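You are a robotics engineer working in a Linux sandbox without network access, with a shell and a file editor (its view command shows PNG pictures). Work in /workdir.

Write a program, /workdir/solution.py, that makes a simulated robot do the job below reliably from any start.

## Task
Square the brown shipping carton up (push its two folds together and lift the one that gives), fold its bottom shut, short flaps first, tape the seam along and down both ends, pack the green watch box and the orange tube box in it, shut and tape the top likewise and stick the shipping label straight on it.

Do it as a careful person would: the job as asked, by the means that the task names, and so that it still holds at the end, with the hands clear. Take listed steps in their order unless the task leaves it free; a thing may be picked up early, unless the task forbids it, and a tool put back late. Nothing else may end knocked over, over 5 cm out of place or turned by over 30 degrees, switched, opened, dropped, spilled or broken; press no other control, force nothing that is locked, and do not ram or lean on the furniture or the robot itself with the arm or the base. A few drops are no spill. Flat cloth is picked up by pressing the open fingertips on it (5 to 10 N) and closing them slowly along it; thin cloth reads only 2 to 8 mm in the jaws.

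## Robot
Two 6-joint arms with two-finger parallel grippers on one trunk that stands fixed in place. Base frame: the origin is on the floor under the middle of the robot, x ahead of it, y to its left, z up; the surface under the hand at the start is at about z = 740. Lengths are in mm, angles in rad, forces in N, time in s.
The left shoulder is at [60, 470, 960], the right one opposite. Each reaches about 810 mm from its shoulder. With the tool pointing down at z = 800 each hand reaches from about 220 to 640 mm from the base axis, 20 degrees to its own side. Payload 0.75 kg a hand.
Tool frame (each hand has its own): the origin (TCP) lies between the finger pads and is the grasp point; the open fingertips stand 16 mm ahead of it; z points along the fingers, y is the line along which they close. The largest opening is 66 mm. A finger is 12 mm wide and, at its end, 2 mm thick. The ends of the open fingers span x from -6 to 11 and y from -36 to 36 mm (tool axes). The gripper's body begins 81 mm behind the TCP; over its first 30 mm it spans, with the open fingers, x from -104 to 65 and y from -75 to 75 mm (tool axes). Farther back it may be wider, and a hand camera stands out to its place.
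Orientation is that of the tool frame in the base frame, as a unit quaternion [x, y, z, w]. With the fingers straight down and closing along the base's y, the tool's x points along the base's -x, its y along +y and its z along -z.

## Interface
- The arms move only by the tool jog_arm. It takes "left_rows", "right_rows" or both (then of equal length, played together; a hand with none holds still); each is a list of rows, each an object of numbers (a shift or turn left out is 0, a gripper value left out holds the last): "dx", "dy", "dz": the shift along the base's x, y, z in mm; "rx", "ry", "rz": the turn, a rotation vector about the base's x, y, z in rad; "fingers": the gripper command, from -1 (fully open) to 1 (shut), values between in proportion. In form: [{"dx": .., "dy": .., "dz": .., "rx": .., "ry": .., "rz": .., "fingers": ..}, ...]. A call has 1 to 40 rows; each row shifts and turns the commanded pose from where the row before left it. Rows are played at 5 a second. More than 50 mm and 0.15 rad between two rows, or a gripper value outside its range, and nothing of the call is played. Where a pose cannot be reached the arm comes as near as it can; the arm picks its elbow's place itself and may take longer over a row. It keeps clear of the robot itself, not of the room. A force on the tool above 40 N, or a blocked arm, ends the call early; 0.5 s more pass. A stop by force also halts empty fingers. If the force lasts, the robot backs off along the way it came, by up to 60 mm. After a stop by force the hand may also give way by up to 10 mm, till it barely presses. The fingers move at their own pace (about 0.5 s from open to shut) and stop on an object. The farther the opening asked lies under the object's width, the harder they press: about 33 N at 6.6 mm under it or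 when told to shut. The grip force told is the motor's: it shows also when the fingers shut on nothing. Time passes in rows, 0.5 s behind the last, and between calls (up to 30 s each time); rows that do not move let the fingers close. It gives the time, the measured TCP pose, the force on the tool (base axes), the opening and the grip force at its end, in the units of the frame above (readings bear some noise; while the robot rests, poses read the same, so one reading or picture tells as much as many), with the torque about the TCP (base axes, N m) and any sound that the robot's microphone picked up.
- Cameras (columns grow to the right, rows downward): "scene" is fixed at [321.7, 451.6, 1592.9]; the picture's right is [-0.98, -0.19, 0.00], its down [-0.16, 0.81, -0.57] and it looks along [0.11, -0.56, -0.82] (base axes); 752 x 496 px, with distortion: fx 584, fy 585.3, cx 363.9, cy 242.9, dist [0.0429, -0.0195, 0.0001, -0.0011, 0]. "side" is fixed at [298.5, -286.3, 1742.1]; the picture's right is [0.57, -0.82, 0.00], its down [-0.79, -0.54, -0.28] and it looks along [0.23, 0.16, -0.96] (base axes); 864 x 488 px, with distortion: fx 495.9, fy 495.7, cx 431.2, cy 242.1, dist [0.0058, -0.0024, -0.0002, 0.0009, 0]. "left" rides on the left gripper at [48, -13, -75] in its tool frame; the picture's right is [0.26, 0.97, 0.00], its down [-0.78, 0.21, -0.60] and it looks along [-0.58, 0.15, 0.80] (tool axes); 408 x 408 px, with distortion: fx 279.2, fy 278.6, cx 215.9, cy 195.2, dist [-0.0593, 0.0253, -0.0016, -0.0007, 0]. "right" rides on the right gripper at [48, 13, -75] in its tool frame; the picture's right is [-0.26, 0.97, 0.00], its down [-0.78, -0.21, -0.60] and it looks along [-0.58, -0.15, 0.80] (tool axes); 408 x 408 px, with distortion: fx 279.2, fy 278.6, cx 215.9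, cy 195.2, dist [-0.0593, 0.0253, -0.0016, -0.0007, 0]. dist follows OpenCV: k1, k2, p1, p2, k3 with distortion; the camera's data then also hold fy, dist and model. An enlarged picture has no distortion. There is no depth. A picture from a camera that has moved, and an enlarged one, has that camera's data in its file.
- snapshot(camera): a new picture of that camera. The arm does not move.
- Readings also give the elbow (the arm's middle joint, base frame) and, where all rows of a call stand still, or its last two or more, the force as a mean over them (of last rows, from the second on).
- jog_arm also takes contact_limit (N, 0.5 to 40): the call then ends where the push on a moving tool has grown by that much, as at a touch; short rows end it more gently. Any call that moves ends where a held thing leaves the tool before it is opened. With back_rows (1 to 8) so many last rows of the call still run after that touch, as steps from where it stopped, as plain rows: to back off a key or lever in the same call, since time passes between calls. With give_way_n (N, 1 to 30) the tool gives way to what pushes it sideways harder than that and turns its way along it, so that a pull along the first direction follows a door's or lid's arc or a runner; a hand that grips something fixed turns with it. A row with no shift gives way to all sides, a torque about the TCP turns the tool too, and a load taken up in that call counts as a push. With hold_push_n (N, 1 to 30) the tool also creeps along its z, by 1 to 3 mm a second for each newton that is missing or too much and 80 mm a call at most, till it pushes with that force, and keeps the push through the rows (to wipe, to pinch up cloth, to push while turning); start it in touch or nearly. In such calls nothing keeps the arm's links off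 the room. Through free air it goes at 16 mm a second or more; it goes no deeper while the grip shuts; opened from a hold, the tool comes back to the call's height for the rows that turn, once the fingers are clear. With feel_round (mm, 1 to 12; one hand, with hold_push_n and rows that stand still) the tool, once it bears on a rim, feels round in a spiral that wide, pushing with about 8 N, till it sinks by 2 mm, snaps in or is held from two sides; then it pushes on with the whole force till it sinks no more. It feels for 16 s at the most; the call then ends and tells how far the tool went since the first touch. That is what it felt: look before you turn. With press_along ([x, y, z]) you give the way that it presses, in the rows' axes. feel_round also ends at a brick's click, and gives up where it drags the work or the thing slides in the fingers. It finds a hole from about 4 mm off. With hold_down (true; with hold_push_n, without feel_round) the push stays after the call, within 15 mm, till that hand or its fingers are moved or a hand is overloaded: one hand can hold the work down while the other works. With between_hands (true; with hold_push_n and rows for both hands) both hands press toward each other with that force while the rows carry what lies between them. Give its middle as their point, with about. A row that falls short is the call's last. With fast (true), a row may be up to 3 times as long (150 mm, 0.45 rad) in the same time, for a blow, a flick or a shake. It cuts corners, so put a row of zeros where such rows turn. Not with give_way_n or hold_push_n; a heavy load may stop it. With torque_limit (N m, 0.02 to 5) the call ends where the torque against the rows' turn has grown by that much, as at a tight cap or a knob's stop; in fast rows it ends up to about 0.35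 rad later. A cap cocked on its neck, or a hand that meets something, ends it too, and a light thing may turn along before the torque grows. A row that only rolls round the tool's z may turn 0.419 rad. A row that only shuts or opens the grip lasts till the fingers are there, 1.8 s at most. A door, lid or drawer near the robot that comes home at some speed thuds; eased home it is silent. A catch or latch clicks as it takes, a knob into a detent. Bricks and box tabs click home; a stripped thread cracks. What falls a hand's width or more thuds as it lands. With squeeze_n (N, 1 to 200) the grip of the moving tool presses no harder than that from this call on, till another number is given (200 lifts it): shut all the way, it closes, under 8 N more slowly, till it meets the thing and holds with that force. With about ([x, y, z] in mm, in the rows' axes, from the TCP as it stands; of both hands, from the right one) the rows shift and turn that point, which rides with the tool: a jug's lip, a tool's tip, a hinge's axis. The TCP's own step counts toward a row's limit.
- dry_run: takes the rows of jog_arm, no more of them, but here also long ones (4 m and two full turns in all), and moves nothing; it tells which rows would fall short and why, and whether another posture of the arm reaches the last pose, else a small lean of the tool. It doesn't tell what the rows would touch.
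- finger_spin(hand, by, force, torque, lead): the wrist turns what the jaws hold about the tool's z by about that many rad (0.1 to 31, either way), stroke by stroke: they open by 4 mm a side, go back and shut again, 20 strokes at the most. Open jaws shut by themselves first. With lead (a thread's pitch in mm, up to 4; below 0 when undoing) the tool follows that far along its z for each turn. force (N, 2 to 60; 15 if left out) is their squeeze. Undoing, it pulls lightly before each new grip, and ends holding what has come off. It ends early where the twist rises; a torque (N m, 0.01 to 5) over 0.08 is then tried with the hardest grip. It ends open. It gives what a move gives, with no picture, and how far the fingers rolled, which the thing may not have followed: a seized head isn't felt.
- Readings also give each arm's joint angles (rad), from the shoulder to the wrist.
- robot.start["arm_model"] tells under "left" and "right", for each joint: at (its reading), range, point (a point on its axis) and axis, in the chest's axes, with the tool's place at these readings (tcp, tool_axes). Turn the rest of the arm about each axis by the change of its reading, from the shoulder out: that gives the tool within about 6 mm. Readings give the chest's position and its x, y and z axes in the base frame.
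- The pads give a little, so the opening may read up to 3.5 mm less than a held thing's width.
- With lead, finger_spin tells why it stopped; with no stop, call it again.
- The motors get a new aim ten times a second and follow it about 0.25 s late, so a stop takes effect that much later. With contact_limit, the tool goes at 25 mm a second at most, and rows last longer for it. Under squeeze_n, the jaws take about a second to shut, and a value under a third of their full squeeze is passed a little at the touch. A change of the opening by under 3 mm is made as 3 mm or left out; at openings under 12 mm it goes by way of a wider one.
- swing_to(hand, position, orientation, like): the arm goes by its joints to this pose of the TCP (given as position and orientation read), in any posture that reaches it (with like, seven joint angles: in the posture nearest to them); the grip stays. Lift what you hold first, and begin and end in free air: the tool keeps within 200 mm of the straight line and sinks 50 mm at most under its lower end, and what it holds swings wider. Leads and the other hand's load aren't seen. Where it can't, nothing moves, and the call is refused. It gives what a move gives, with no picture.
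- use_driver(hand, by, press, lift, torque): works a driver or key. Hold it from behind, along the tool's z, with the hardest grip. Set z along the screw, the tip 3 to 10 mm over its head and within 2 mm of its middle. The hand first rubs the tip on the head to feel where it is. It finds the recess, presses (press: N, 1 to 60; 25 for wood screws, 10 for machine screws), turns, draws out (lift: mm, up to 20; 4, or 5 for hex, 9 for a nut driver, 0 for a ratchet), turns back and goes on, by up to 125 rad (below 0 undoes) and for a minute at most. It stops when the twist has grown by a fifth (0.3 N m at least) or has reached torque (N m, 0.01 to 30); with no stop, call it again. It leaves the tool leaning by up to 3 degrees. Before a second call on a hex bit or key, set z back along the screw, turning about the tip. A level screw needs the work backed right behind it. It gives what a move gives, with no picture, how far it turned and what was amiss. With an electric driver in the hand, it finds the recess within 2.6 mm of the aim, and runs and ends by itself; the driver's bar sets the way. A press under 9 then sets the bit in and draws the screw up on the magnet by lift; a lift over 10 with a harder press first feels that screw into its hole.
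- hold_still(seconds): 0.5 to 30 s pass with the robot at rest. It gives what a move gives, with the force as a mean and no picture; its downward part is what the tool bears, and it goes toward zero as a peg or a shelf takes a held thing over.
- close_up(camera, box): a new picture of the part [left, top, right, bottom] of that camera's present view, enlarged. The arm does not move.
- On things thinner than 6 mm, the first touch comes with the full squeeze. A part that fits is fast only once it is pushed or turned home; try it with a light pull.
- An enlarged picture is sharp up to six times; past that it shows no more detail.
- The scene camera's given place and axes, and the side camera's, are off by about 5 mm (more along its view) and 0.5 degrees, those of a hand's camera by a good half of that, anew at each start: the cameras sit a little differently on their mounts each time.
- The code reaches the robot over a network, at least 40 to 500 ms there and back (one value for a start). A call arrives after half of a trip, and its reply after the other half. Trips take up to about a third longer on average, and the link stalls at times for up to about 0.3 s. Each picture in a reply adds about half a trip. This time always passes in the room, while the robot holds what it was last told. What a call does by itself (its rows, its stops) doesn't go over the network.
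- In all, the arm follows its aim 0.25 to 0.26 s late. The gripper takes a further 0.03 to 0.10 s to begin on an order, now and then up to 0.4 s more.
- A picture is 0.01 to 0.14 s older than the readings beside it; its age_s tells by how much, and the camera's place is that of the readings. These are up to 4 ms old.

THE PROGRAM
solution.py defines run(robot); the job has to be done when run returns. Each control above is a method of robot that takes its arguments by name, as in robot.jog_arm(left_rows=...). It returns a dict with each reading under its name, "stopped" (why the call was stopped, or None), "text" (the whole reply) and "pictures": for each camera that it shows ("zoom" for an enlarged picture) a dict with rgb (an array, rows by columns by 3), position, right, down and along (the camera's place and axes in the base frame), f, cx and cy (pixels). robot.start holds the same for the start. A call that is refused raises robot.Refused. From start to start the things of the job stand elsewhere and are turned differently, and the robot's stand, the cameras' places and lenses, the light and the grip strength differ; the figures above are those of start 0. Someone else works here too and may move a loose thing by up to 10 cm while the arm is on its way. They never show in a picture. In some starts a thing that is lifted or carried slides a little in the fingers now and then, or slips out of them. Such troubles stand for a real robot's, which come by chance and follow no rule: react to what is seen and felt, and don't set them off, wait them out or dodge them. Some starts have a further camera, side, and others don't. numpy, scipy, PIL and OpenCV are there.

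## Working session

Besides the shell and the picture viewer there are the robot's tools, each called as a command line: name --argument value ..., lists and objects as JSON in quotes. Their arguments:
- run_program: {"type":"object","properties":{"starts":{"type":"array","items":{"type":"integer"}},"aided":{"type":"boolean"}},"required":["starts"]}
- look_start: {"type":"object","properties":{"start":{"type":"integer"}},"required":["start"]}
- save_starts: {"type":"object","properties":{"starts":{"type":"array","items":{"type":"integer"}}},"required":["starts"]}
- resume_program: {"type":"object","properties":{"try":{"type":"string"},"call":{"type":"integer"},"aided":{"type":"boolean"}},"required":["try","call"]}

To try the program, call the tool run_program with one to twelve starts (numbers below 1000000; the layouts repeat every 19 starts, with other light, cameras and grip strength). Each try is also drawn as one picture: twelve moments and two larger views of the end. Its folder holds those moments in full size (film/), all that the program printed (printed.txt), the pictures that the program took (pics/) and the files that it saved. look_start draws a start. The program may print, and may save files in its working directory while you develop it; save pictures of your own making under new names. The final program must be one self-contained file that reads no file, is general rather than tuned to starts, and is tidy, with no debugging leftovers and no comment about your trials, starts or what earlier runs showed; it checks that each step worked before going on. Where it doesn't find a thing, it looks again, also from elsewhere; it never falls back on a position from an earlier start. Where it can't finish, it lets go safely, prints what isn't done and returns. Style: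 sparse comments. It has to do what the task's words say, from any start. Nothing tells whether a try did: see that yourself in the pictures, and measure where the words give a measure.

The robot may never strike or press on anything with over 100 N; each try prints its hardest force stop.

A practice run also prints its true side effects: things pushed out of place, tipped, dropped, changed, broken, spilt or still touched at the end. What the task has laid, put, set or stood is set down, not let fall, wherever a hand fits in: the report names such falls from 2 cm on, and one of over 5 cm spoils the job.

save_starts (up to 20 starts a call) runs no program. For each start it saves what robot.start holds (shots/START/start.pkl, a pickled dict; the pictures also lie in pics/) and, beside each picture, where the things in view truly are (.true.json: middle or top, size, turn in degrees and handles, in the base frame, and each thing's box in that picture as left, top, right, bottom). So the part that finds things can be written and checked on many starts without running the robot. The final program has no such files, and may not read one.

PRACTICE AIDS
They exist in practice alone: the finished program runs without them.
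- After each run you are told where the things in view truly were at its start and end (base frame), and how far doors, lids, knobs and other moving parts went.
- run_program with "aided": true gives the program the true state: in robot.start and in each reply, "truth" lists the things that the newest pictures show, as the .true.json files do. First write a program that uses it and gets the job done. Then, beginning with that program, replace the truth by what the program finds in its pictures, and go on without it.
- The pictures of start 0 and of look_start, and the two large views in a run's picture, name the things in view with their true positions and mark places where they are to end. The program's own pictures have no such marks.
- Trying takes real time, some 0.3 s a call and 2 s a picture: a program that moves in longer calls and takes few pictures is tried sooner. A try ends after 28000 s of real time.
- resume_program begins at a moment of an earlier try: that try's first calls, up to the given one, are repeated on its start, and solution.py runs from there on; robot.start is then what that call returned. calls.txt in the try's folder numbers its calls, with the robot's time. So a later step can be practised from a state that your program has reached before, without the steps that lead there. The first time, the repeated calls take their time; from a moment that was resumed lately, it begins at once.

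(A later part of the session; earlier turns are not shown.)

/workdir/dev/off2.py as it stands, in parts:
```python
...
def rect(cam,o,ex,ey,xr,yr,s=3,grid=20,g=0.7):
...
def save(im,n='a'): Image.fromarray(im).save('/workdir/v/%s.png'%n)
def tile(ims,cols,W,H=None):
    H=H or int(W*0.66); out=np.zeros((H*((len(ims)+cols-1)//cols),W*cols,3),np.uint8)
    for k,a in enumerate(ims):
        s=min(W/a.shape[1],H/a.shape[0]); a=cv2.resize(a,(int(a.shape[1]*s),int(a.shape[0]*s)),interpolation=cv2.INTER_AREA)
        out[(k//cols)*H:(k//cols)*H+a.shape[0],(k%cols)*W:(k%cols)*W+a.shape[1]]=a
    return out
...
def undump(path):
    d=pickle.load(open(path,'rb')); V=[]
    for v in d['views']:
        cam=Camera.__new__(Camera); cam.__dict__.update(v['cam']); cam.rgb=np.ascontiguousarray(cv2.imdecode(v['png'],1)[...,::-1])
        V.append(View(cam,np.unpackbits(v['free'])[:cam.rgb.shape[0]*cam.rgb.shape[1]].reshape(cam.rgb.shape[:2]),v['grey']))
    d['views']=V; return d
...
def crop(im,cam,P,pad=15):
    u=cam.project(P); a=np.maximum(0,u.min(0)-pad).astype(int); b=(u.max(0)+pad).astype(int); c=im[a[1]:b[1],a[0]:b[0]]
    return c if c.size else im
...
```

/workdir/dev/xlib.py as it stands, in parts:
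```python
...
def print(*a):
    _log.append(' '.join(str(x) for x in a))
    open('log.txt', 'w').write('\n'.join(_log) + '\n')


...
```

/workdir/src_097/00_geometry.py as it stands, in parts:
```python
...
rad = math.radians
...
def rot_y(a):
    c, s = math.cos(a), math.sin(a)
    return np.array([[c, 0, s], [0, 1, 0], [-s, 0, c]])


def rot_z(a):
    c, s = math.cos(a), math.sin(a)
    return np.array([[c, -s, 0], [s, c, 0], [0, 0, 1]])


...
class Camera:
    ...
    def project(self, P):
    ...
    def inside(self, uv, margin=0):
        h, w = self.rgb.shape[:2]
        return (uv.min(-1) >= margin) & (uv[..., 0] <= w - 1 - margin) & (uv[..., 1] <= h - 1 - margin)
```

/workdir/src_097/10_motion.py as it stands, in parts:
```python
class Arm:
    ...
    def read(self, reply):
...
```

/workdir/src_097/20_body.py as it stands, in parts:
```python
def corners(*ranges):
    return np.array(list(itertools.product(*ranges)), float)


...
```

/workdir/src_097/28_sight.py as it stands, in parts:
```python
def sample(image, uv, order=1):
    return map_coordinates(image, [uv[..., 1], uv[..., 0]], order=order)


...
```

View /workdir/runs/098_start122/film.png

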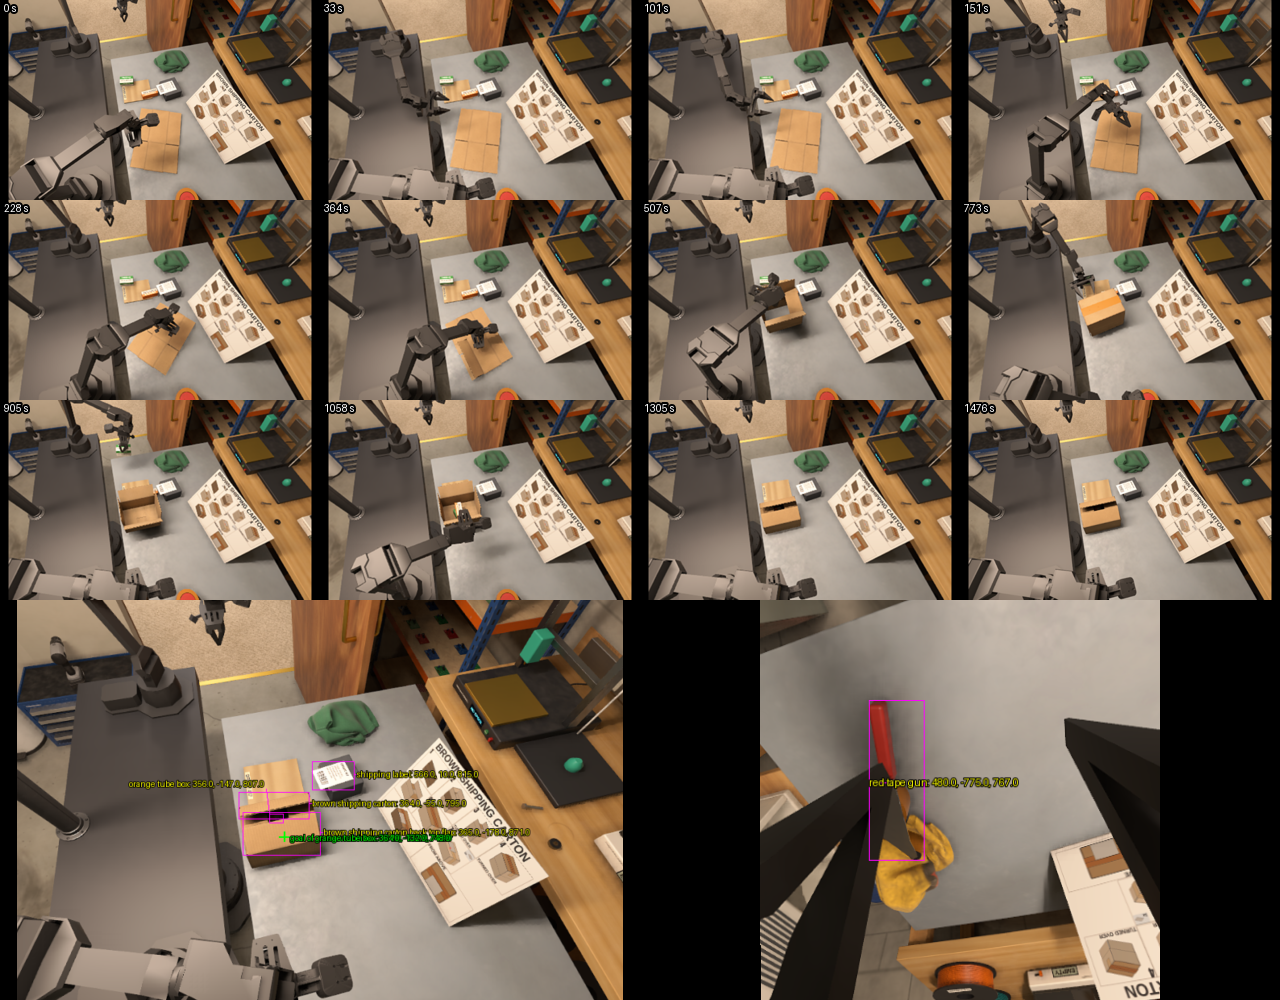

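```bash
cd /workdir && grep -nE -B8 -A12 "slipped out of the right" runs/098_start122/log.txt | grep -vE "fit  views" | cut -c1-175 | head -64; echo ......; grep -nE -B6 -A6 "slipped out of the right" runs/098_start124/log.txt | cut -c1-175; echo; grep -hE -A1 "^gun (down|free)" runs/098*/log.txt | grep "hand z" | cut -c1-130 | head -24
```

```text
228-      roller [-120   -3  -58] off in gun [-1 -9 -3] turn [-0.3  1.8 -1.7] T [-0.3  1.2 -0. ] gauge 12.0
229-near leg   t=693 L [11 49  2] [ 2  0 17] R [-116   -6  -50] [-8 -1 -2] op 0.0 22.8 [ 377 -140  922] yaw 11 tilt 0 skew 0 [92 90 92 90] [0 1 0 1]
230-      roller [-120   -3  -58] off in gun [-1 -9 -3] turn [-0.3  1.8 -1.7] T [-0.3  1.2 -0. ] gauge 12.0
231-  NOTE heard: snap
232-taped      t=696 L [11 49  2] [ 1  1 18] R [-145  -10   50] [-1  0 -6] op 0.0 22.8 [ 377 -140  922] yaw 11 tilt 0 skew 0 [92 90 92 90] [0 1 0 1]
233-      roller [-150   -3   45] off in gun [-2 -6 -7] turn [-0.5  2.5 -1.4] T [ 0.   0.3 -0. ] gauge 12.0
234-  TAPE (True,)
235-  NOTE heard: thud / stopped in row 30 (right hand): the held thing left the tool; the commanded pose is now the measured one
236:Trying again to fold the long flaps of the bottom and tape them: something slipped out of the right hand.
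237:TROUBLE something slipped out of the right hand
238-trouble    t=703 L [11 48  2] [-1  1  2] op 0.0 0.0 [ 377 -140  922] yaw 11 tilt 0 skew 0 [91 90 92 90] [0 1 0 1]
240-seen       t=724 R [  50 -112    1] [-3  1 -1] op 0.0 66.1 [ 377 -140  922] yaw 11 tilt 0 skew 0 [91 90 91 90] [0 1 0 1]
241-== 5 turn the carton over t=724 calls 455 cpu 65
242-  match gun     [ 479 -608]   15 views 3 clear 0.67 shown 2.1 like 0.97 err [-1 -2] -1
243-  match gun     [ 475 -601]    8 views 3 clear 0.48 shown 1.5 like 0.93 err [-4  4] -8
244-gun        t=751 op 0.0 22.4 [ 377 -140  922] yaw 11 tilt 0 skew 0 [91 90 91 90] [0 1 0 1]
245-      roller [ 154 -521   13] off in gun [ 1 -6  0] turn [-0.   0.2 -1.4] T [-0.1  0.2  0. ] gauge 12.0
246-gun down   t=757 op 0.0 22.4 [ 377 -140  922] yaw 11 tilt 0 skew 0 [91 90 91 90] [0 1 0 1]
247-      hand z 760.9 lag [ 0. -1.  0.] F [-3.  1. -1.] gun (array([ 465., -632.,  769.]), 2, 0)
248-gun free   t=761 op 0.0 65.8 [ 377 -140  922] yaw 11 tilt 0 skew 0 [91 90 91 90] [0 1 0 1]
249-      hand z 761.6 lag [-1.  1. -1.] F [-1.  1.  1.] gun (array([ 465., -632.,  769.]), 3, 0)
--
408-palm       t=1208 L [  2 -18   2] [-4  9 12] R [ 25 -21   3] [-3 -4 12] op 0.0 0.0 [ 364 -133  848] yaw 1 tilt 0 skew -0 [92 87 91 90] [90 90 90 90]
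410-seen       t=1212 L [  1 -18   2] [-3  7 12] R [   7 -245  171] [-4  1  0] op 0.0 66.1 [ 364 -133  848] yaw 1 tilt 0 skew -0 [92 86 92 90] [90 90 90 90]
411-  match gun     [ 463 -630]    3 views 3 clear 0.62 shown 2.7 like 0.76 err [-2  2] 0
412-  match gun     [ 460 -625]   -5 views 3 clear 0.42 shown 1.9 like 0.76 err [-5  6] -8
413-gun        t=1239 L [  2 -19   2] [ 0  4 11] op 0.0 22.4 [ 364 -133  848] yaw 1 tilt 0 skew -0 [92 86 92 90] [90 90 90 90]
414-      roller [ 233 -545   98] off in gun [ 5 -5  2] turn [-0.   0.2 -1.1] T [-0.1  0.2  0.1] gauge 12.0
415-  NOTE stopped in row 4 (right hand): the held thing left the tool; the commanded pose is now the measured one
416:Trying again to fold the long flaps of the top and tape them: something slipped out of the right hand.
417:TROUBLE something slipped out of the right hand
418-trouble    t=1241 L [  2 -19   3] [-2  2  3] op 0.0 0.0 [ 364 -133  848] yaw 1 tilt 0 skew -0 [91 86 90 90] [90 90 90 90]
420-seen       t=1257 R [  65 -101   18] [0 0 2] op 0.0 66.1 [ 364 -133  848] yaw 1 tilt 0 skew -0 [91 50 88 53] [90 90 90 90]
421-  match gun     [ 486 -663]   14 views 3 clear 0.03 shown 2.1 like -0.48 err [ -1 112] 30
422-  match gun     [ 278 -699]  160 views 3 clear 0.19 shown 1.6 like 0.31 err [-209   76] 176
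423-  match gun     [ 487 -663]   14 views 3 clear 0.01 shown 2.1 like -0.60 err [  0 112] 30
424-  match gun     [ 512 -746]  -19 views 3 clear 0.23 shown 1.8 like 0.01 err [25 29] -2
425-  match gun     [ 457 -663]   15 views 3 clear -0.05 shown 1.9 like -0.71 err [-30 112] 31
426-  match gun     [ 301 -714]  163 views 3 clear 0.26 shown 1.4 like 0.03 err [-186   60] 179
427-  match gun     [ 456 -662]   15 views 3 clear -0.04 shown 2.1 like -0.65 err [-31 113] 31
428-  match gun     [ 304 -710]  161 views 3 clear 0.27 shown 1.6 like 0.12 err [-183   64] 177
429-Trying again to fold the long flaps of the top and tape them: the gun is not to be seen.
......
435-      roller [-120    2  -53] off in gun [ 1 -4 -5] turn [-0.5  2.9 -0.6] T [-0.1  1.  -0.2] gauge 8.9
436-  NOTE heard: snap, rip, snap
437-taped      t=1149 L [ 9 53  2] [ 2  0 17] R [-149   -8   48] [ 0  0 -7] op 0.0 22.5 [365 -98 848] yaw -0 tilt 0 skew -1 [94 90 92 90] [90 90 90 90]
438-      roller [-149   -4   45] off in gun [ 1 -3 -4] turn [-0.5  2.5 -0.3] T [ 0.   0.3 -0. ] gauge 8.9
439-  TAPE (True,)
440-  NOTE heard: thud / stopped in row 21 (right hand): the held thing left the tool; the commanded pose is now the measured one
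441:Trying again to fold the long flaps of the top and tape them: something slipped out of the right hand.
442:TROUBLE something slipped out of the right hand
443-trouble    t=1155 L [ 9 53  3] [ 1 -1  0] op 0.0 0.0 [365 -98 848] yaw -0 tilt 0 skew -1 [94 90 92 90] [90 90 90 90]
444-  fit  views 3 clear 0.33 shown 2.2 err [-2  1  0] -0 skew 1 [-4  0 -2  0]
445-seen       t=1180 R [ 35 -51  69] [1 0 2] op 0.0 65.7 [365 -98 848] yaw -0 tilt 0 skew -1 [94 90 92 90] [90 90 90 90]
446-== 12 stick the label on t=1180 calls 683 cpu 66
447-  match label   [562 196]   13 views 3 clear 0.65 shown 3.0 like 0.91 err [0 0] -0
448-  choose left peel room 10.0 (15, 0, 1) [ 1.01  0.67  1.85 -1.75  1.16  0.88]

      hand z 760.3 lag [2. 1. 1.] F [-3. -1.  6.] gun (array([ 447., -418.,  771.]), 6, 3)
      hand z 760.2 lag [1. 1. 1.] F [-0. -0.  1.] gun (array([ 446., -416.,  769.]), 8, 0)
      hand z 759.7 lag [1. 1. 1.] F [-3. -0.  2.] gun (array([ 449., -418.,  771.]), 6, 2)
      hand z 759.7 lag [1. 1. 1.] F [-0. -0. -1.] gun (array([ 449., -417.,  769.]), 8, 0)
      hand z 761.0 lag [ 1. -3. -0.] F [-10.   2.  10.] gun (array([ 502., -511.,  775.]), 7, 7)
      hand z 762.1 lag [-3. -2. -1.] F [-2. -0.  1.] gun (array([ 502., -507.,  769.]), 11, 0)
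      hand z 761.1 lag [0. 0. 0.] F [-2. -0.  6.] gun (array([ 498., -515.,  776.]), 5, 7)
      hand z 761.6 lag [-0.  1. -1.] F [ 0.  0. -1.] gun (array([ 500., -510.,  769.]), 10, 0)
      hand z 762.6 lag [-0.  0. -2.] F [-5.  3.  5.] gun (array([ 484., -572.,  769.]), 11, 0)
      hand z 761.5 lag [-1.  0. -0.] F [-1. -0.  1.] gun (array([ 484., -572.,  769.]), 12, 0)
      hand z 761.7 lag [-0. -1. -1.] F [-3.  1.  3.] gun (array([ 485., -571.,  770.]), 12, 1)
      hand z 761.7 lag [-1. -1. -1.] F [-2.  1.  0.] gun (array([ 485., -571.,  769.]), 12, 0)
      hand z 760.3 lag [ 1. -1.  1.] F [-4.  1.  4.] gun (array([ 501., -461.,  769.]), 9, 0)
      hand z 760.8 lag [-0. -2.  0.] F [-2.  1.  2.] gun (array([ 501., -461.,  769.]), 9, 0)
      hand z 759.5 lag [4. 0. 1.] F [-9.  0.  9.] gun (array([ 499., -464.,  772.]), 8, 2)
      hand z 760.4 lag [0. 2. 1.] F [-3.  1.  2.] gun (array([ 500., -460.,  769.]), 10, 0)
      hand z 759.5 lag [ 5. -1.  2.] F [-3.  1.  0.] gun (array([ 434., -448.,  770.]), 15, 2)
      hand z 760.6 lag [2. 0. 0.] F [-1.  1.  1.] gun (array([ 435., -447.,  769.]), 16, 0)
      hand z 761.2 lag [ 1.  1. -0.] F [-2.  0.  0.] gun (array([ 439., -451.,  771.]), 15, 2)
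      hand z 762.1 lag [-2.  1. -1.] F [-1.  1.  1.] gun (array([ 439., -450.,  769.]), 16, 0)
      hand z 760.9 lag [ 0. -1.  0.] F [-3.  1. -1.] gun (array([ 465., -632.,  769.]), 2, 0)
      hand z 761.6 lag [-1.  1. -1.] F [-1.  1.  1.] gun (array([ 465., -632.,  769.]), 3, 0)
      hand z 761.6 lag [-0. -1. -1.] F [-5.  2.  3.] gun (array([ 451., -483.,  769.]), 3, 0)
      hand z 761.0 lag [-2. -1. -0.] F [-2.  0.  4.] gun (array([ 452., -483.,  769.]), 3, 0)
```

```bash
cd /workdir && cat src/28_sight.py src/55_survey.py; sed -n '/^def leaflet_solids/,$p' src/25_things.py
```

```text
def sample(image, uv, order=1):
    return map_coordinates(image, [uv[..., 1], uv[..., 0]], order=order)


def ramp(value, low, high):
    return np.clip((value - low) / (high - low), 0, 1)


def on_table(pose, P):
    """Points of a thing that lies at pose (x, y, yaw); pose may be a stack of poses."""
    pose, P = np.asarray(pose, float), np.asarray(P, float)
    x, y, yaw = np.moveaxis(pose, -1, 0)[(..., *[None] * (P.ndim - 1))]
    c, s = np.cos(yaw), np.sin(yaw)
    return np.stack([x + c * P[..., 0] - s * P[..., 1], y + s * P[..., 0] + c * P[..., 1], TABLE + P[..., 2] + 0 * x], -1)


def raw_tones(cam):
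    L = np.log(cv2.GaussianBlur(cam.rgb.astype(np.float32), (0, 0), 0.7) + 4)
    return np.dstack([L[..., 0] - L[..., 2], L[..., 1] - (L[..., 0] + L[..., 2]) / 2, L.mean(2)])


def table_tone(cam, free):
    uv = cam.project(corners(range(300, 620, 6), range(-600, 300, 6), (TABLE,)))
    u, v = uv[sample(free, uv, 0) > 0].round().astype(int).T
    tones = raw_tones(cam)[v, u] if len(u) > 150 else raw_tones(cam)[free > 0]
    return np.median(tones[tones[:, 0] < np.percentile(tones[:, 0], 15) + 0.15], 0)


class View:
    """A picture's colours against the table's grey, each from 0 to 1, and its edges."""

    def __init__(self, cam, free, grey):
        self.cam, self.free, self.grey = cam, free, grey
        self.tones = tones = (raw_tones(cam) - grey).astype(np.float32)
        warm, green, light = np.moveaxis(tones, 2, 0)
        lit, pale = ramp(light, -2.2, -1.6), ramp(warm, 0.36, 0.24) * ramp(green, 0.2, 0.1)
        self.colours = {'brown': ramp(warm, 0.24, 0.4) * ramp(green, -0.2, -0.1) * ramp(green, 0.4, 0.3) * lit,
                        'orange': ramp(warm + 0.75 * np.minimum(light + 0.4, 0), 0.64, 0.76) * ramp(green, -0.25, -0.15) * lit,
                        'red': ramp(warm, 0.6, 0.9) * ramp(green, -0.2, -0.3) * lit,
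                        'green': ramp(green - 0.25 * warm, 0.15, 0.3) * lit,
                        'white': ramp(light, -0.1, 0.25) * pale,
                        'dark': ramp(light, -0.15, -0.45) * pale}
        self.colours['card'] = self.colours['brown'] * (1 - self.colours['orange'])
        for name in GOODS:  # white letters break these colours up
            self.colours[name] = cv2.morphologyEx(self.colours[name], cv2.MORPH_CLOSE, np.ones((9, 9)))
        gx, gy = (cv2.Sobel(tones * np.float32([1.5, 2.5, 1]), -1, *d, scale=1 / 8) for d in ((1, 0), (0, 1)))
        self.tensor = [(a * b).sum(2) for a, b in ((gx, gx), (gx, gy), (gy, gy))]

    def without(self, parts):
        view = copy.copy(self)
        view.free = self.free * ~paint(self.cam, parts, 2)
        return view

    def likeness(self, weights):
        return (weights.get('else', 0) + sum(w * self.colours[name] for name, w in weights.items() if name != 'else')) * self.free

    def contrast(self, P, along):
        """How clear an edge runs through each point, from 0 to 1, and whether the point shows."""
        uv = self.cam.project(P)
        t = self.cam.project(P + along) - uv
        xx, xy, yy = (sample(image, uv) for image in self.tensor)
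        square = (t ** 2).sum(-1) + 1e-9
        across = (xx * t[..., 1] ** 2 - 2 * xy * t[..., 0] * t[..., 1] + yy * t[..., 0] ** 2) / square
        strength = np.sqrt(np.maximum(0, across - 2 * (xx + yy - across)))
        return strength / (strength + 0.06), sample(self.free, uv, 0)


def lines(ends, step=7):
    """Points along these lines, and their directions."""
    rows = [np.r_[p, unit(np.subtract(b, a))] for a, b in ends for p in np.linspace(a, b, int(math.dist(a, b) / step) + 2)[1:-1]]
    return np.array(rows)


def block_edges(parts, step=7):
    first, second = np.array([(i, i | k) for k in (1, 2, 4) for i in range(8) if not i & k]).T
    A, D = parts[:, first].reshape(-1, 3), (parts[:, second] - parts[:, first]).reshape(-1, 3)
    length = np.linalg.norm(D, axis=1)
    count = np.where(length > 10, np.ceil(length / step), 0).astype(int)
    i = np.repeat(np.arange(len(A)), count)
    t = (np.arange(len(i)) - (np.cumsum(count) - count)[i] + 0.5) / count[i]
    return np.c_[A[i] + t[:, None] * D[i], D[i] / length[i, None]]


def circle(x, y, z, radius, count):
    return np.array([(x + radius * math.cos(a), y + radius * math.sin(a), z, -math.sin(a), math.cos(a), 0)
                     for a in np.arange(count) * 2 * math.pi / count])


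def hidden(eye, P, parts):
    """Which points lie behind these blocks."""
    axes = parts[:, 8:]
    spans = axes @ parts[:, :8].transpose(0, 2, 1)
    start, run = np.einsum('kij,nj->nki', axes, P), np.einsum('kij,nj->nki', axes, eye - P) + 1e-9
    t = np.stack([(spans.min(2) + 0.6 - start) / run, (spans.max(2) - 0.6 - start) / run])
    return (np.maximum(t.min(0).max(2), 0) < t.max(0).min(2)).any(1)


def poses_round(pose, step, turn, n, turns=None):
    turns = n if turns is None else turns
    return pose + corners(*[np.arange(-k, k + 1) * d for k, d in ((n, step), (n, step), (turns, turn))])


class Model:
    """A thing's look. patches: (points, weights of the colours there); edges: points and directions; body: blocks that hide its edges."""

    def __init__(self, patches, edges, body=solids()):
        self.patches, self.edges, self.body = patches, edges, body
        self.radius = np.linalg.norm(edges[:, :2], axis=1).max()

    def colour_score(self, views, poses, thin=1):
        total = np.zeros(len(poses))
        for P, weights in self.patches:
            P = P[::thin]
            for view in views:
                image = view.likeness(weights)
                total += np.concatenate([sample(image, view.cam.project(on_table(some, P)), int(thin == 1)).mean(1)
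                                         for some in np.array_split(poses, len(poses) // 4000 + 1)])
        return total

    def resemblance(self, views, pose):
        """The share of the best possible colour score that the thing reaches, where it shows."""
        best = sum((max(0, *[w for name, w in weights.items() if name != 'else']) + weights.get('else', 0))
                   * sample(view.free, view.cam.project(on_table(pose, P)), 0).mean() for P, weights in self.patches for view in views)
        return self.colour_score(views, pose[None])[0] / max(best, 0.05)

    def edge_score(self, views, poses):
        """The edges' clearness, summed over the views, and how much of them shows."""
        total, shown = np.zeros((2, len(poses)))
        for view in views:
            middle = poses[len(poses) // 2]
            E = self.edges[~hidden(rot_z(-middle[2]) @ (view.cam.pos - on_table(middle, 0 * Z)), self.edges[:, :3], self.body)]
            P = on_table(poses, E[:, :3])
            clear, free = view.contrast(P, on_table(poses, E[:, :3] + E[:, 3:]) - P)
            total, shown = total + ((clear - 0.15) * free).mean(1), shown + free.mean(1)
        return total, shown

    def search(self, views, low, high, step, yaws):
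        """The likeliest few poses in a region, by colour alone."""
        poses = corners(np.arange(low[0], high[0], step), np.arange(low[1], high[1], step), yaws)
        score, found = self.colour_score(views, poses, 3), []
        for _ in range(4):
            found.append(poses[score.argmax()])
            score[np.linalg.norm((poses - found[-1]) * (1, 1, self.radius), axis=1) < 3 * step] = -9
        return found

    def fit(self, views, guesses, reach=12.0):
        """The best pose near the guesses, the clearness of its edges there and how much of them shows."""
        fits = []
        for pose in guesses:
            step = reach / 3
            while step > 0.2:
                poses = poses_round(pose, step, step / self.radius, 3 if step > 1.2 else 1)
                edges, shown = self.edge_score(views, poses) if step < 5 else (0, 0)
                score = self.colour_score(views, poses) + 2 * edges
                pose, step = poses[score.argmax()], step / 2
            fits.append((score.max(), pose, edges[score.argmax()] / max(shown[score.argmax()], 0.01), shown[score.argmax()]))
        return max(fits, key=lambda fit: fit[0])[1:]


def grid(x, y, z, step):
    return corners(*[np.linspace(a, b, max(2, round((b - a) / step) + 1)) for a, b in (x, y)], (z,))


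def ring(x, y, z, step=20):
    P = corners(x, y, (z,))[[0, 1, 3, 2, 0]]
    return lines(zip(P, P[1:]), step)


def box_model(name, floor=BOARD[2], roll=0, pitch=0):
    """Its top is printed: half in its colour, half in white."""
    (x, y, z), R = GOODS[name] / 2, rot(vec(roll, pitch, 0))
    middle = (floor + z) * Z
    body = block(middle, R, GOODS[name])
    return Model([(middle + grid((3 - x, x - 3), (5, y - 2), z, 5) @ R.T, {name: 1.9, 'else': -0.4}),
                  (middle + grid((3 - x, x - 3), (2 - y, -2), z, 7) @ R.T, {'white': 0.4, name: -0.4, 'brown': -0.5, 'dark': -0.3, 'else': 0.1}),
                  (ring((-x - 28, x + 28), (-y - 28, y + 28), middle[2])[:, :3], {name: -1})], block_edges(body, 5), body)


def leaflet_model():
    (low, a), (high, b), half = (-96, 0), (80, 265), 210
    face = np.array([(low + t * (high - low), y, t * b) for t in np.linspace(0.04, 0.8, 5) for y in np.linspace(6 - half, half - 6, 12)])
    beside = np.vstack([face[::12] - 22 * Y, face[11::12] + 22 * Y, face[:12] * (1, 1, 0) - 25 * X])
    rim = [(high, half, b), (low, half, a), (low, -half, a), (high, -half, b)]
    return Model([(face, {'white': 2, 'card': 0.8, 'else': -0.8}), (beside, {'white': -1})], lines(zip(rim, rim[1:]), 12))


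def gun_model():
    handle, hub = solids(corners((-153, -27), (-27.5, -8), (13, 44))), (37, 9.5, 53.5)
    return Model([(circle(*hub, 24, 18)[:, :3], {'red': 2, 'else': -1}), (circle(*hub, 47, 18)[:, :3], {'orange': 1, 'else': -0.5}),
                  (grid((-148, -60), (-23, -12), 44, 8), {'red': 2, 'else': -1})],
                 np.vstack([circle(*hub, 54, 30), circle(*hub, 37, 20), block_edges(handle)]), handle)


def label_model(z=FEEDER[2]):
    """On its dark feeder, or higher up on the carton."""
    x, y = np.outer(LABEL / 2, (-1, 1))
    round_it = ((corners(range(-25, 80, 8), (-52, -45, 45, 52), (z,)), {'dark': 2, 'else': -1}) if z == FEEDER[2]
                else (ring(x * 1.15, y * 1.2, z)[:, :3], {'brown': 1, 'else': -0.5}))
    return Model([(grid(x * 0.9, y * 0.9, z, 12), {'white': 1.5, 'else': -0.5}), round_it], ring(x, y, z, 5))


def board_model():
    x, y = np.outer(BOARD[:2] / 2, (-1, 1))
    return Model([(grid(x * 0.94, y * 0.94, BOARD[2], 20), {'card': 2, 'else': -1}),
                  (ring(x * 1.1, y * 1.1, 0)[:, :3], {'card': -1})], ring(x, y, BOARD[2]))


def flat_model():
    E, N = flat_outline()
    return Model([(grid((-172, 172), (-118, 118), 9, 35), {'card': 2, 'else': -1}), (ring((-190, 190), (-139, 139), 5, 30)[:, :3], {'card': -1})],
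                 np.c_[E, np.cross(N, Z)])


def inner_points(parts, step):
    parts = parts.copy()
    parts[:, :8] = 0.92 * parts[:, :8] + 0.08 * parts[:, :8].mean(1, keepdims=True)
    return block_edges(parts, step)[::2, :3]


def carton_model(box):
    body = box.but(p=(box.p[2] - TABLE) * Z, R=np.eye(3)).panels()
    return Model([(inner_points(body, 40), {'brown': 4, 'else': -3})], block_edges(body, 10), body)


def panel_score(views, box, which):
    """How well these panels of the carton agree with the pictures."""
    body = box.panels()
    E, P, total = block_edges(body[which], 6), inner_points(body[which], 20), 0
    for view in views:
        clear, free = view.contrast(E[:, :3], E[:, 3:])
        uv = view.cam.project(P)
        total += ((clear - 0.17) * free * ~hidden(view.cam.pos, E[:, :3], body)).sum()
        total -= 2 * ((1 - sample(view.colours['brown'], uv)) * sample(view.free, uv, 0) * ~hidden(view.cam.pos, P, box.solid())).sum()
    return total


def tape_edge(views, box, sign):
    """For each view, how well an edge of the tape shows from point to point beside the seam."""
    for view in views:
        P = np.array([[box.at(x, sign * y, CARD) for x in range(-99, 100, 6)] for y in range(20, 29)])
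        clear, free = view.contrast(P, box.R[:, 0])
        yield max((clear - 0.17) * free, key=np.sum)


def fit_carton(views, box, wide=False, bends=True):
    """The carton's place, skew and flap angles that fit best, the clearness of its edges and how much of them shows."""
    def place(box, guesses, reach):
        pose, clear, shown = carton_model(box).fit(views, guesses, reach)
        return box.moved(pose), clear, shown

    def bend(side, angles):
        def score(a):
            tape = 2 * max(0, sum(c.sum() for c in tape_edge(views, box, 2 - side))) if a == 90 else 0
            return (tape + panel_score(views, box.but(upper=np.where(np.arange(4) == side, a, box.upper)), [4 + side])
                    - min(25, 0.6 * abs(a - expected.upper[side])))
        box.upper[side] = max(angles, key=score)

    expected = box
    loose = bends and max(box.lower[LEFT], box.upper[LEFT]) < 80
    guesses = carton_model(box).search(views, box.p - 130, box.p + 130, 12, box.yaw + np.radians(np.arange(-40, 41, 8))) if wide else []
    box, clear, shown = max((place(box.but(skew=box.skew + d), [box.pose] + guesses, 27) for d in ((0, -6, 6) if loose else (0,))),
                            key=lambda fit: fit[1])
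    if bends:
        for side in (LEFT, RIGHT):
            bend(side, [*range(-60, 61, 4)] + [90] * int(expected.upper[side] > 80))
        if box.upper[[LEFT, RIGHT]].max() < 80:
            for side in (FAR, NEAR):
                bend(side, range(-20, 141, 4))
        if loose:
            box.skew = max(box.skew + np.arange(-4, 5), key=lambda a: panel_score(views, box.but(skew=a), np.r_[0:4, 8:12]))
        box, clear, shown = place(box, [box.pose], 9)
    return box, clear, shown


# How each thing looks, the region in which it is sought, the step of the search and the yaws.
SOUGHT = {'flat': (flat_model(), (280, -520), (640, 120), 20, np.arange(0, 180, 8)),
          'leaflet': (leaflet_model(), (650, -520), (960, 120), 20, np.arange(-30, 31, 6)),
          'gun': (gun_model(), (280, -780), (720, -170), 12, np.arange(-176, 181, 8)),
          'label': (label_model(), (440, -160), (720, 360), 10, np.arange(-48, 49, 8)),
          'green': (box_model('green'), (210, -130), (600, 420), 9, np.arange(0, 360, 15)),
          'orange': (box_model('orange'), (210, -130), (600, 420), 8, np.arange(0, 360, 15)),
          'board': (board_model(), (270, -60), (540, 360), 15, np.arange(-40, 41, 8))}
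SHAPES = {'flat': block(6 * Z, np.eye(3), (SPAN, 258, 12)), 'leaflet': leaflet_solids(), 'gun': placed(GUN, 29 * Z, np.eye(3)),
          'label': np.concatenate([block(vec(26, 0, FEEDER[2] / 2), np.eye(3), FEEDER), block(FEEDER[2] * Z, np.eye(3), (*LABEL, 2))]),
          'board': block(BOARD[2] / 2 * Z, np.eye(3), BOARD),
          **{name: block((BOARD[2] + size[2] / 2) * Z, np.eye(3), size) for name, size in GOODS.items()}}
# Height, roll and pitch of a box that lies level, or tipped over the board's edge.
LEVEL = (9, 0, 0), (4, 0, 0), (0, 0, 0)
TIPPED = (5, 0.3, 0), (5, -0.3, 0), *[(7, 0.14 * math.cos(a), 0.14 * math.sin(a)) for a in np.arange(8) * math.pi / 4]


class Surveying(Hands):
    def view(self, name, P=None, half=0):
        cam = self.rig.zoom(name, P, half) if half and name not in HANDS else self.rig.look(name)
        free = free_view(self.rig, cam)
        if name not in self.grey:
            self.grey[name] = table_tone(cam, free)
        return View(cam, free, self.grey[name])

    def views(self, points, least=0.25):
        """Pictures from all cameras that see enough of these points."""
        middle = points.mean(0)
        half = np.linalg.norm(points - middle, axis=1).max() + 70
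        near = [h for h in HANDS if norm(self.rig.arms[h].point - middle) < 520]
        return [self.view(name, middle, half) for name in [*self.rig.fixed, *near] if self.share(name, points) >= least]

    def watch(self, arm, points, distance, anew=False, steep=False):
        """Takes the hand to where its camera sees the points and the arm hides few of them from the fixed cameras."""
        postures = view_postures(arm, points.mean(0), distance, self.rng, 0.4 if steep else 0.85) + [arm.goal_q] * (not anew and not steep)
        ways = np.array([norm((q - arm.goal_q) * (3, 3, 2, 1, 1.5, 0.7)) for q in postures])
        picks = np.argsort(abs(ways - 2.5 * anew))[:50]
        gap = clearance(arm, [postures[i] for i in picks], self.around(arm), 66)
        worth = {i: sum((1.5 if name == arm.name else 1) * self.share(name, points, {arm: postures[i]}) for name in (arm.name, *self.rig.fixed))
                 - 0.12 * abs(ways[i] - 2.5 * anew) for i in picks[gap > 35]}
        if worth and ways[max(worth, key=worth.get)]:
            self.travel(arm, postures[max(worth, key=worth.get)], None if len(arm.held) else OPEN)

    def lay(self, name, pose):
        self.poses[name] = pose
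        self.things[name] = placed(SHAPES[name], on_table(pose, 0 * Z), rot_z(pose[2]))

    def match(self, name, views, near=None):
        """The thing's pose in these pictures, first sought near its last place, or None."""
        model, low, high, step, yaws = SOUGHT[name]
        others = [self.things[n] for n in self.poses if n in self.things and n not in (name, 'board') and not {n, name} <= set(GOODS)]
        others.append(above(self.carton.panels(), TABLE + 45) if self.carton else solids())
        views = [view.without(np.concatenate(others)) for view in views]
        for wide in [False] * (near is not None) + [True]:
            guesses = model.search(views, low, high, step, np.radians(yaws)) if wide else [near]
            if name == 'flat' and wide:
                guesses = [guesses[0], guesses[0] + (0, 0, math.pi)]
            pose, clear, shown = model.fit(views, guesses, 1.5 * step)
            if name in GOODS:
                fits = {rest: box_model(name, *rest).fit(views, [pose], 10) for rest in LEVEL}
                if max(fit[1] for fit in fits.values()) < 0.46:
                    fits.update({rest: box_model(name, *rest).fit(views, [pose], 10) for rest in TIPPED})
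                rest = self.rests[name] = max(fits, key=lambda rest: fits[rest][1] + 0.003 * rest[0] - 0.04 * (rest in TIPPED))
                model, (pose, clear, shown) = box_model(name, *rest), fits[rest]
            like = model.resemblance(views, pose)
            self.matched(name, views, pose, clear, shown, like)
            if shown > 0.4 and clear > (0.3 if name == 'leaflet' else 0.38) and like > (0.06 if name in ('leaflet', 'orange') else 0.15):
                return vec(*pose[:2], wrap(pose[2]))
        return None

    def matched(self, *found):
        pass

    def find(self, name, arm, first=0, distance=340):
        """Looks for a thing from where the hands are, and then from elsewhere."""
        _, low, high, _, _ = SOUGHT[name]
        for attempt in range(first, 5):
            if name in self.things and attempt < 2:
                points = self.things[name][:, :8].reshape(-1, 3)
                points = np.vstack([points, (points + points.mean(0)) / 2])
            else:
                points, distance = grid(*(np.array([low, high]).T * 0.8 + np.add(low, high)[:, None] * 0.1), TABLE + 30, 70), 430
            if attempt:
                self.watch(arm, points, distance, attempt > 1)
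            self.seen = self.views(points)
            pose = self.match(name, self.seen, self.poses.get(name))
            if pose is not None:
                self.lay(name, pose)
                return pose
        raise Trouble('the %s is not to be seen' % name)

    def still_there(self, name, within=9, turn=0.12):
        """A last look from close by, before the hand closes in. It shows little, so each alarm makes it more lenient."""
        before, within, turn = self.poses[name], within + 4 * self.retries, turn + 0.04 * self.retries
        pose = self.match(name, self.views(block_edges(self.things[name], 40)[:, :3]), before)
        if pose is not None and (norm((pose - before)[:2]) > within or abs(math.sin(pose[2] - before[2])) > turn):
            self.lay(name, pose)
            raise Trouble('the %s has been moved' % name)
        return before if pose is None else pose

    def carton_points(self):
        return inner_points(self.carton.panels()[:8], 90)

    def see_carton(self, arm, bends=True):
        """Measures the opened carton; the hand goes to look, and looks again from elsewhere if need be."""
        for attempt in range(5):
            points = self.carton_points()
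            self.watch(arm, np.vstack([points, WORK[::3]]) if attempt > 1 else points, 400 + 20 * attempt, attempt > 0)
            self.seen = self.views(points)
            for wide in (False, True):
                box, clear, shown = fit_carton(self.seen, self.carton, wide, bends)
                self.fitted(box, clear, shown, arm)
                if clear > 0.31 - 0.02 * attempt and shown > 0.6:
                    self.carton = box
                    return
        raise Trouble('the carton is not to be seen standing')

    def fitted(self, *found):
        pass

    def carton_still_there(self):
        self.seen = self.views(self.carton_points())
        pose, clear, shown = carton_model(self.carton).fit(self.seen, [self.carton.pose], 5)
        self.fitted(self.carton.moved(pose), clear, shown, None)
        if shown > 0.4 and clear < 0.21 - 0.02 * self.retries:
            raise Trouble('the carton has been moved')

    def calibrate(self):
        """Finds the arms' and cameras' errors from pictures of the flat carton."""
        rig = self.rig

        def sight(name, pose, wide):
            cam = self.view(name, on_table(pose, 0 * Z), 270).cam
            found = match_flat(cam, free_view(rig, cam), pose, wide)
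            return [(name, cam, found)] if found else []

        pose = self.poses['flat']
        for _ in range(3):
            sights = [s for name in rig.fixed for s in sight(name, pose, 18)]
            for arm, side in ((self.left, 1), (self.right, -1)):
                target = on_table(pose, side * np.clip(-200 - side * pose[1], 0, 100) * np.sign(math.sin(pose[2])) * X)
                postures = view_postures(arm, target, 335, self.rng)
                self.park(self.other(arm))
                postures = telling_views(arm, [q for q, gap in zip(postures, clearance(arm, postures, self.around(arm), 66)) if gap > 40], 6)
                while postures:
                    self.travel(arm, postures.pop(int(np.argmin([abs(q - arm.goal_q).sum() for q in postures]))), OPEN)
                    sights += sight(arm.name, pose, 48)
            self.watch(self.right, on_table(pose, grid((-170, 170), (-120, 120), 5, 60)), 430)
            now = self.match('flat', [self.view(name) for name in rig.fixed], pose)
            if now is not None and norm((now - pose) * (1, 1, 200)) > 12:
                pose = now
            elif min(sum(name == hand for name, _, _ in sights) for hand in HANDS) >= 4:
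                pose, misfit = self.adjust(pose, sights)
                if max(misfit) < 1.5:
                    return self.lay('flat', pose)
        raise Trouble('the arms could not be measured against the cameras')

    def adjust(self, pose, sights):
        return adjust(self.rig, pose, sights)

    def survey(self):
        rig, left, right = self.rig, self.left, self.right
        self.things = {'table': solids(corners((180, 1100), (-900, 900), (300, TABLE))),
                       'unseen': solids(corners((180, 1100), (-900, 900), (TABLE, TABLE + 90))),
                       'leaflet': placed(leaflet_solids(500), vec(725, -200, TABLE), np.eye(3))}
        self.park(left)
        for attempt in range(3):
            self.watch(right, WORK, 430, attempt > 0)
            views = [self.view(name) for name in rig.fixed]
            for name in ('flat', 'leaflet'):
                for some in [views] + [[view] for view in views]:  # the cameras do not quite agree yet
                    pose = self.match(name, some)
                    if pose is not None:
                        self.lay(name, pose)
                        break
            if 'flat' in self.poses:
                break
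        else:
            raise Trouble('the flat carton is not to be seen')
        self.calibrate()
        seen = []
        for arm, names, region in ((right, ['gun'], grid((320, 600), (-680, -400), TABLE + 30, 70)),
                                   (left, ['label', 'green', 'orange', 'board'], grid((280, 640), (-20, 300), TABLE + 30, 70))):
            self.watch(arm, region, 420)
            views = self.views(region)
            seen += views
            for name in names:
                pose = self.match(name, views)
                self.lay(name, self.find(name, arm, 1) if pose is None else pose)
        seen += [self.view(name) for name in rig.fixed]
        pose = self.match('leaflet', seen, self.poses.get('leaflet'))
        if pose is not None:
            self.lay('leaflet', pose)
        self.edge = table_edge([view.without(np.concatenate([self.things[name] for name in self.poses])) for view in seen])
        del self.things['unseen']
        self.park(left)
def leaflet_solids(half=210):
    return solids(*[corners((x, 97), (-half, half), (0, z)) for x, z in ((-96, 50), (-63, 120), (-17, 190), (30, 265))])
```

```bash
cd /workdir && ls runs/098_start122/*gun.pkl | tr '\n' ' ' | sed 's#runs/098_start122/##g'; echo; python3 - <<'E'
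exec(open('dev/off2.py').read())
fs=sorted(glob.glob('runs/098_start122/d*_gun.pkl'))
ims=[]
for f in fs[7:]:
    d=undump(f); t=d['TR'].get('red tape gun')
    c=np.array(t['centre'],float)
    for v in d['views']:
        P=c+corners((-170,170),(-110,110),(-25,40))
        uv=v.cam.project(c)
        if v.cam.inside(uv,20) and sample(v.free,uv[None],0)[0]>0 and len(ims)<8: ims.append(crop(v.cam.rgb,v.cam,P,5))
    if len(ims)>=8: break
print({k:v for k,v in t.items() if k!='box'})
save(tile(ims,4,320,320))
E
grep -h "MOVED gun" runs/0[6-9]*/log.txt | cut -c1-90 | awk '{print}' | head -40
```

```text
d006_gun.pkl d046_gun.pkl d047_gun.pkl d049_gun.pkl d050_gun.pkl d084_gun.pkl d085_gun.pkl d087_gun.pkl d088_gun.pkl d089_gun.pkl d090_gun.pkl d091_gun.pkl d092_gun.pkl d093_gun.pkl d094_gun.pkl d096_gun.pkl d097_gun.pkl d098_gun.pkl d099_gun.pkl d100_gun.pkl d101_gun.pkl d102_gun.pkl d103_gun.pkl d105_gun.pkl d106_gun.pkl d107_gun.pkl d108_gun.pkl d109_gun.pkl d110_gun.pkl d111_gun.pkl d112_gun.pkl d114_gun.pkl d115_gun.pkl d117_gun.pkl d118_gun.pkl d119_gun.pkl d120_gun.pkl d121_gun.pkl d122_gun.pkl d123_gun.pkl d124_gun.pkl d126_gun.pkl d127_gun.pkl d128_gun.pkl d129_gun.pkl d130_gun.pkl d131_gun.pkl d132_gun.pkl d133_gun.pkl d135_gun.pkl d136_gun.pkl d137_gun.pkl d138_gun.pkl d139_gun.pkl d140_gun.pkl d141_gun.pkl d142_gun.pkl d144_gun.pkl d145_gun.pkl d146_gun.pkl d147_gun.pkl d148_gun.pkl d149_gun.pkl d150_gun.pkl d151_gun.pkl d153_gun.pkl d154_gun.pkl d155_gun.pkl d156_gun.pkl d157_gun.pkl d158_gun.pkl d159_gun.pkl d160_gun.pkl 
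{'name': 'red tape gun', 'centre': array([ 486.8, -774.4,  767. ]), 'size': [307.0, 125.0, 58.0], 'yaw': -16.336606040210512, 'tilt': 176, 'foot_top_z': [727.0, 808.0], 'handles': [array([ 402.2, -731.3,  761. ])]}
  MOVED gun [13. -5.] yaw -1 tilt 0 z 769.0 t=1164
  MOVED gun [14. -5.] yaw 4 tilt 0 z 769.0 t=1194
  MOVED gun [23. -5.] yaw 7 tilt 0 z 769.0 t=1572
  MOVED gun [ 6. 22.] yaw 10 tilt 0 z 769.0 t=628
  MOVED gun [30. 20.] yaw -97 tilt 0 z 769.0 t=618
  MOVED gun [-56. 131.] yaw 56 tilt 0 z 769.0 t=0
  MOVED gun [120.  75.] yaw 1 tilt 1 z 771.0 t=536
  MOVED gun [13. -6.] yaw 0 tilt 0 z 769.0 t=599
  MOVED gun [14. -5.] yaw 9 tilt 0 z 769.0 t=1225
  MOVED gun [175. -55.] yaw -16 tilt 176 z 767.0 t=1339
  MOVED gun [ -50. -251.] yaw 2 tilt 3 z 771.0 t=1284
  MOVED gun [ 6. 15.] yaw 2 tilt 0 z 769.0 t=1292
```

View /workdir/v/a.png

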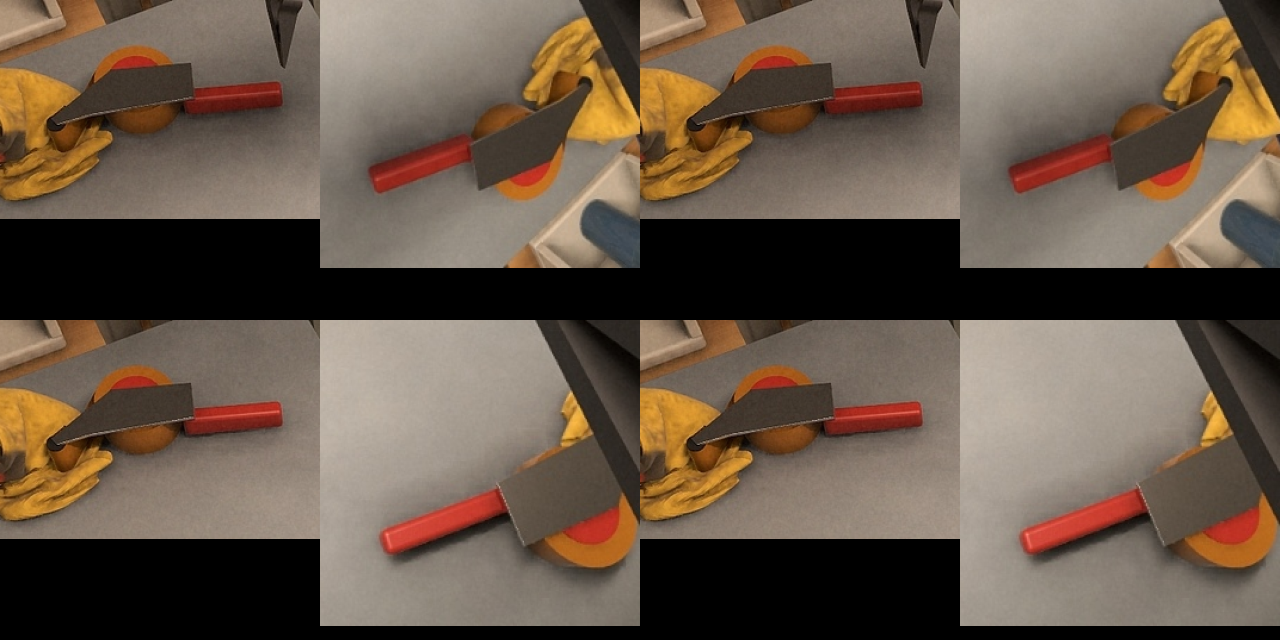

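```bash
cd /workdir && grep -l "tilt 176" runs/0*/log.txt; grep -E "match gun" runs/098_start122/log.txt | awk '{for(i=1;i<=NF;i++) if($i=="clear") c=$(i+1); if(c>0.3) print}' | cut -c1-110 | tail -8; python3 - <<'E'
exec(open('dev/off2.py').read())
fs=sorted(glob.glob('runs/098_start122/d*_gun.pkl'))
ims=[]
for f in fs[7:12]:
    d=undump(f); t=d['TR'].get('red tape gun')
    c=np.array(t['centre'],float); R=rot_z(rad(t['yaw']))@rot_y(rad(-4))
    for v in d['views']:
        uv=v.cam.project(c)
        if v.cam.inside(uv,20) and sample(v.free,uv[None],0)[0]>0 and len(ims)<2:
            ims.append(rect(v.cam,c+R[:,2]*29,R[:,0],R[:,1],(-170,170),(-80,80),3,20,0.8)); print(v.cam.pos-c)
save(np.vstack(ims))
E
```

```text
runs/098_start122/log.txt
  match gun     [ 304 -710]  161 views 3 clear 0.31 shown 1.5 like 0.13 err [-183   64] 177
  match gun     [ 312 -719]  165 views 3 clear 0.39 shown 1.5 like 0.19 err [-175   55] -179
  match gun     [ 304 -710]  160 views 3 clear 0.31 shown 1.3 like 0.12 err [-182   65] 177
  match gun     [ 306 -708]  159 views 3 clear 0.31 shown 1.2 like -0.02 err [-181   67] 176
  match gun     [ 303 -710]  161 views 3 clear 0.34 shown 1.4 like 0.14 err [-184   65] 177
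  match gun     [ 303 -710]  161 views 3 clear 0.34 shown 1.4 like 0.14 err [-184   65] 177
  match gun     [ 303 -709]  160 views 3 clear 0.33 shown 1.4 like 0.14 err [-184   66] 177
  match gun     [ 303 -709]  160 views 3 clear 0.33 shown 1.4 like 0.14 err [-184   66] 177
[  86.7  995.6 1180.3]
[-159.4  312.6  409.7]
```

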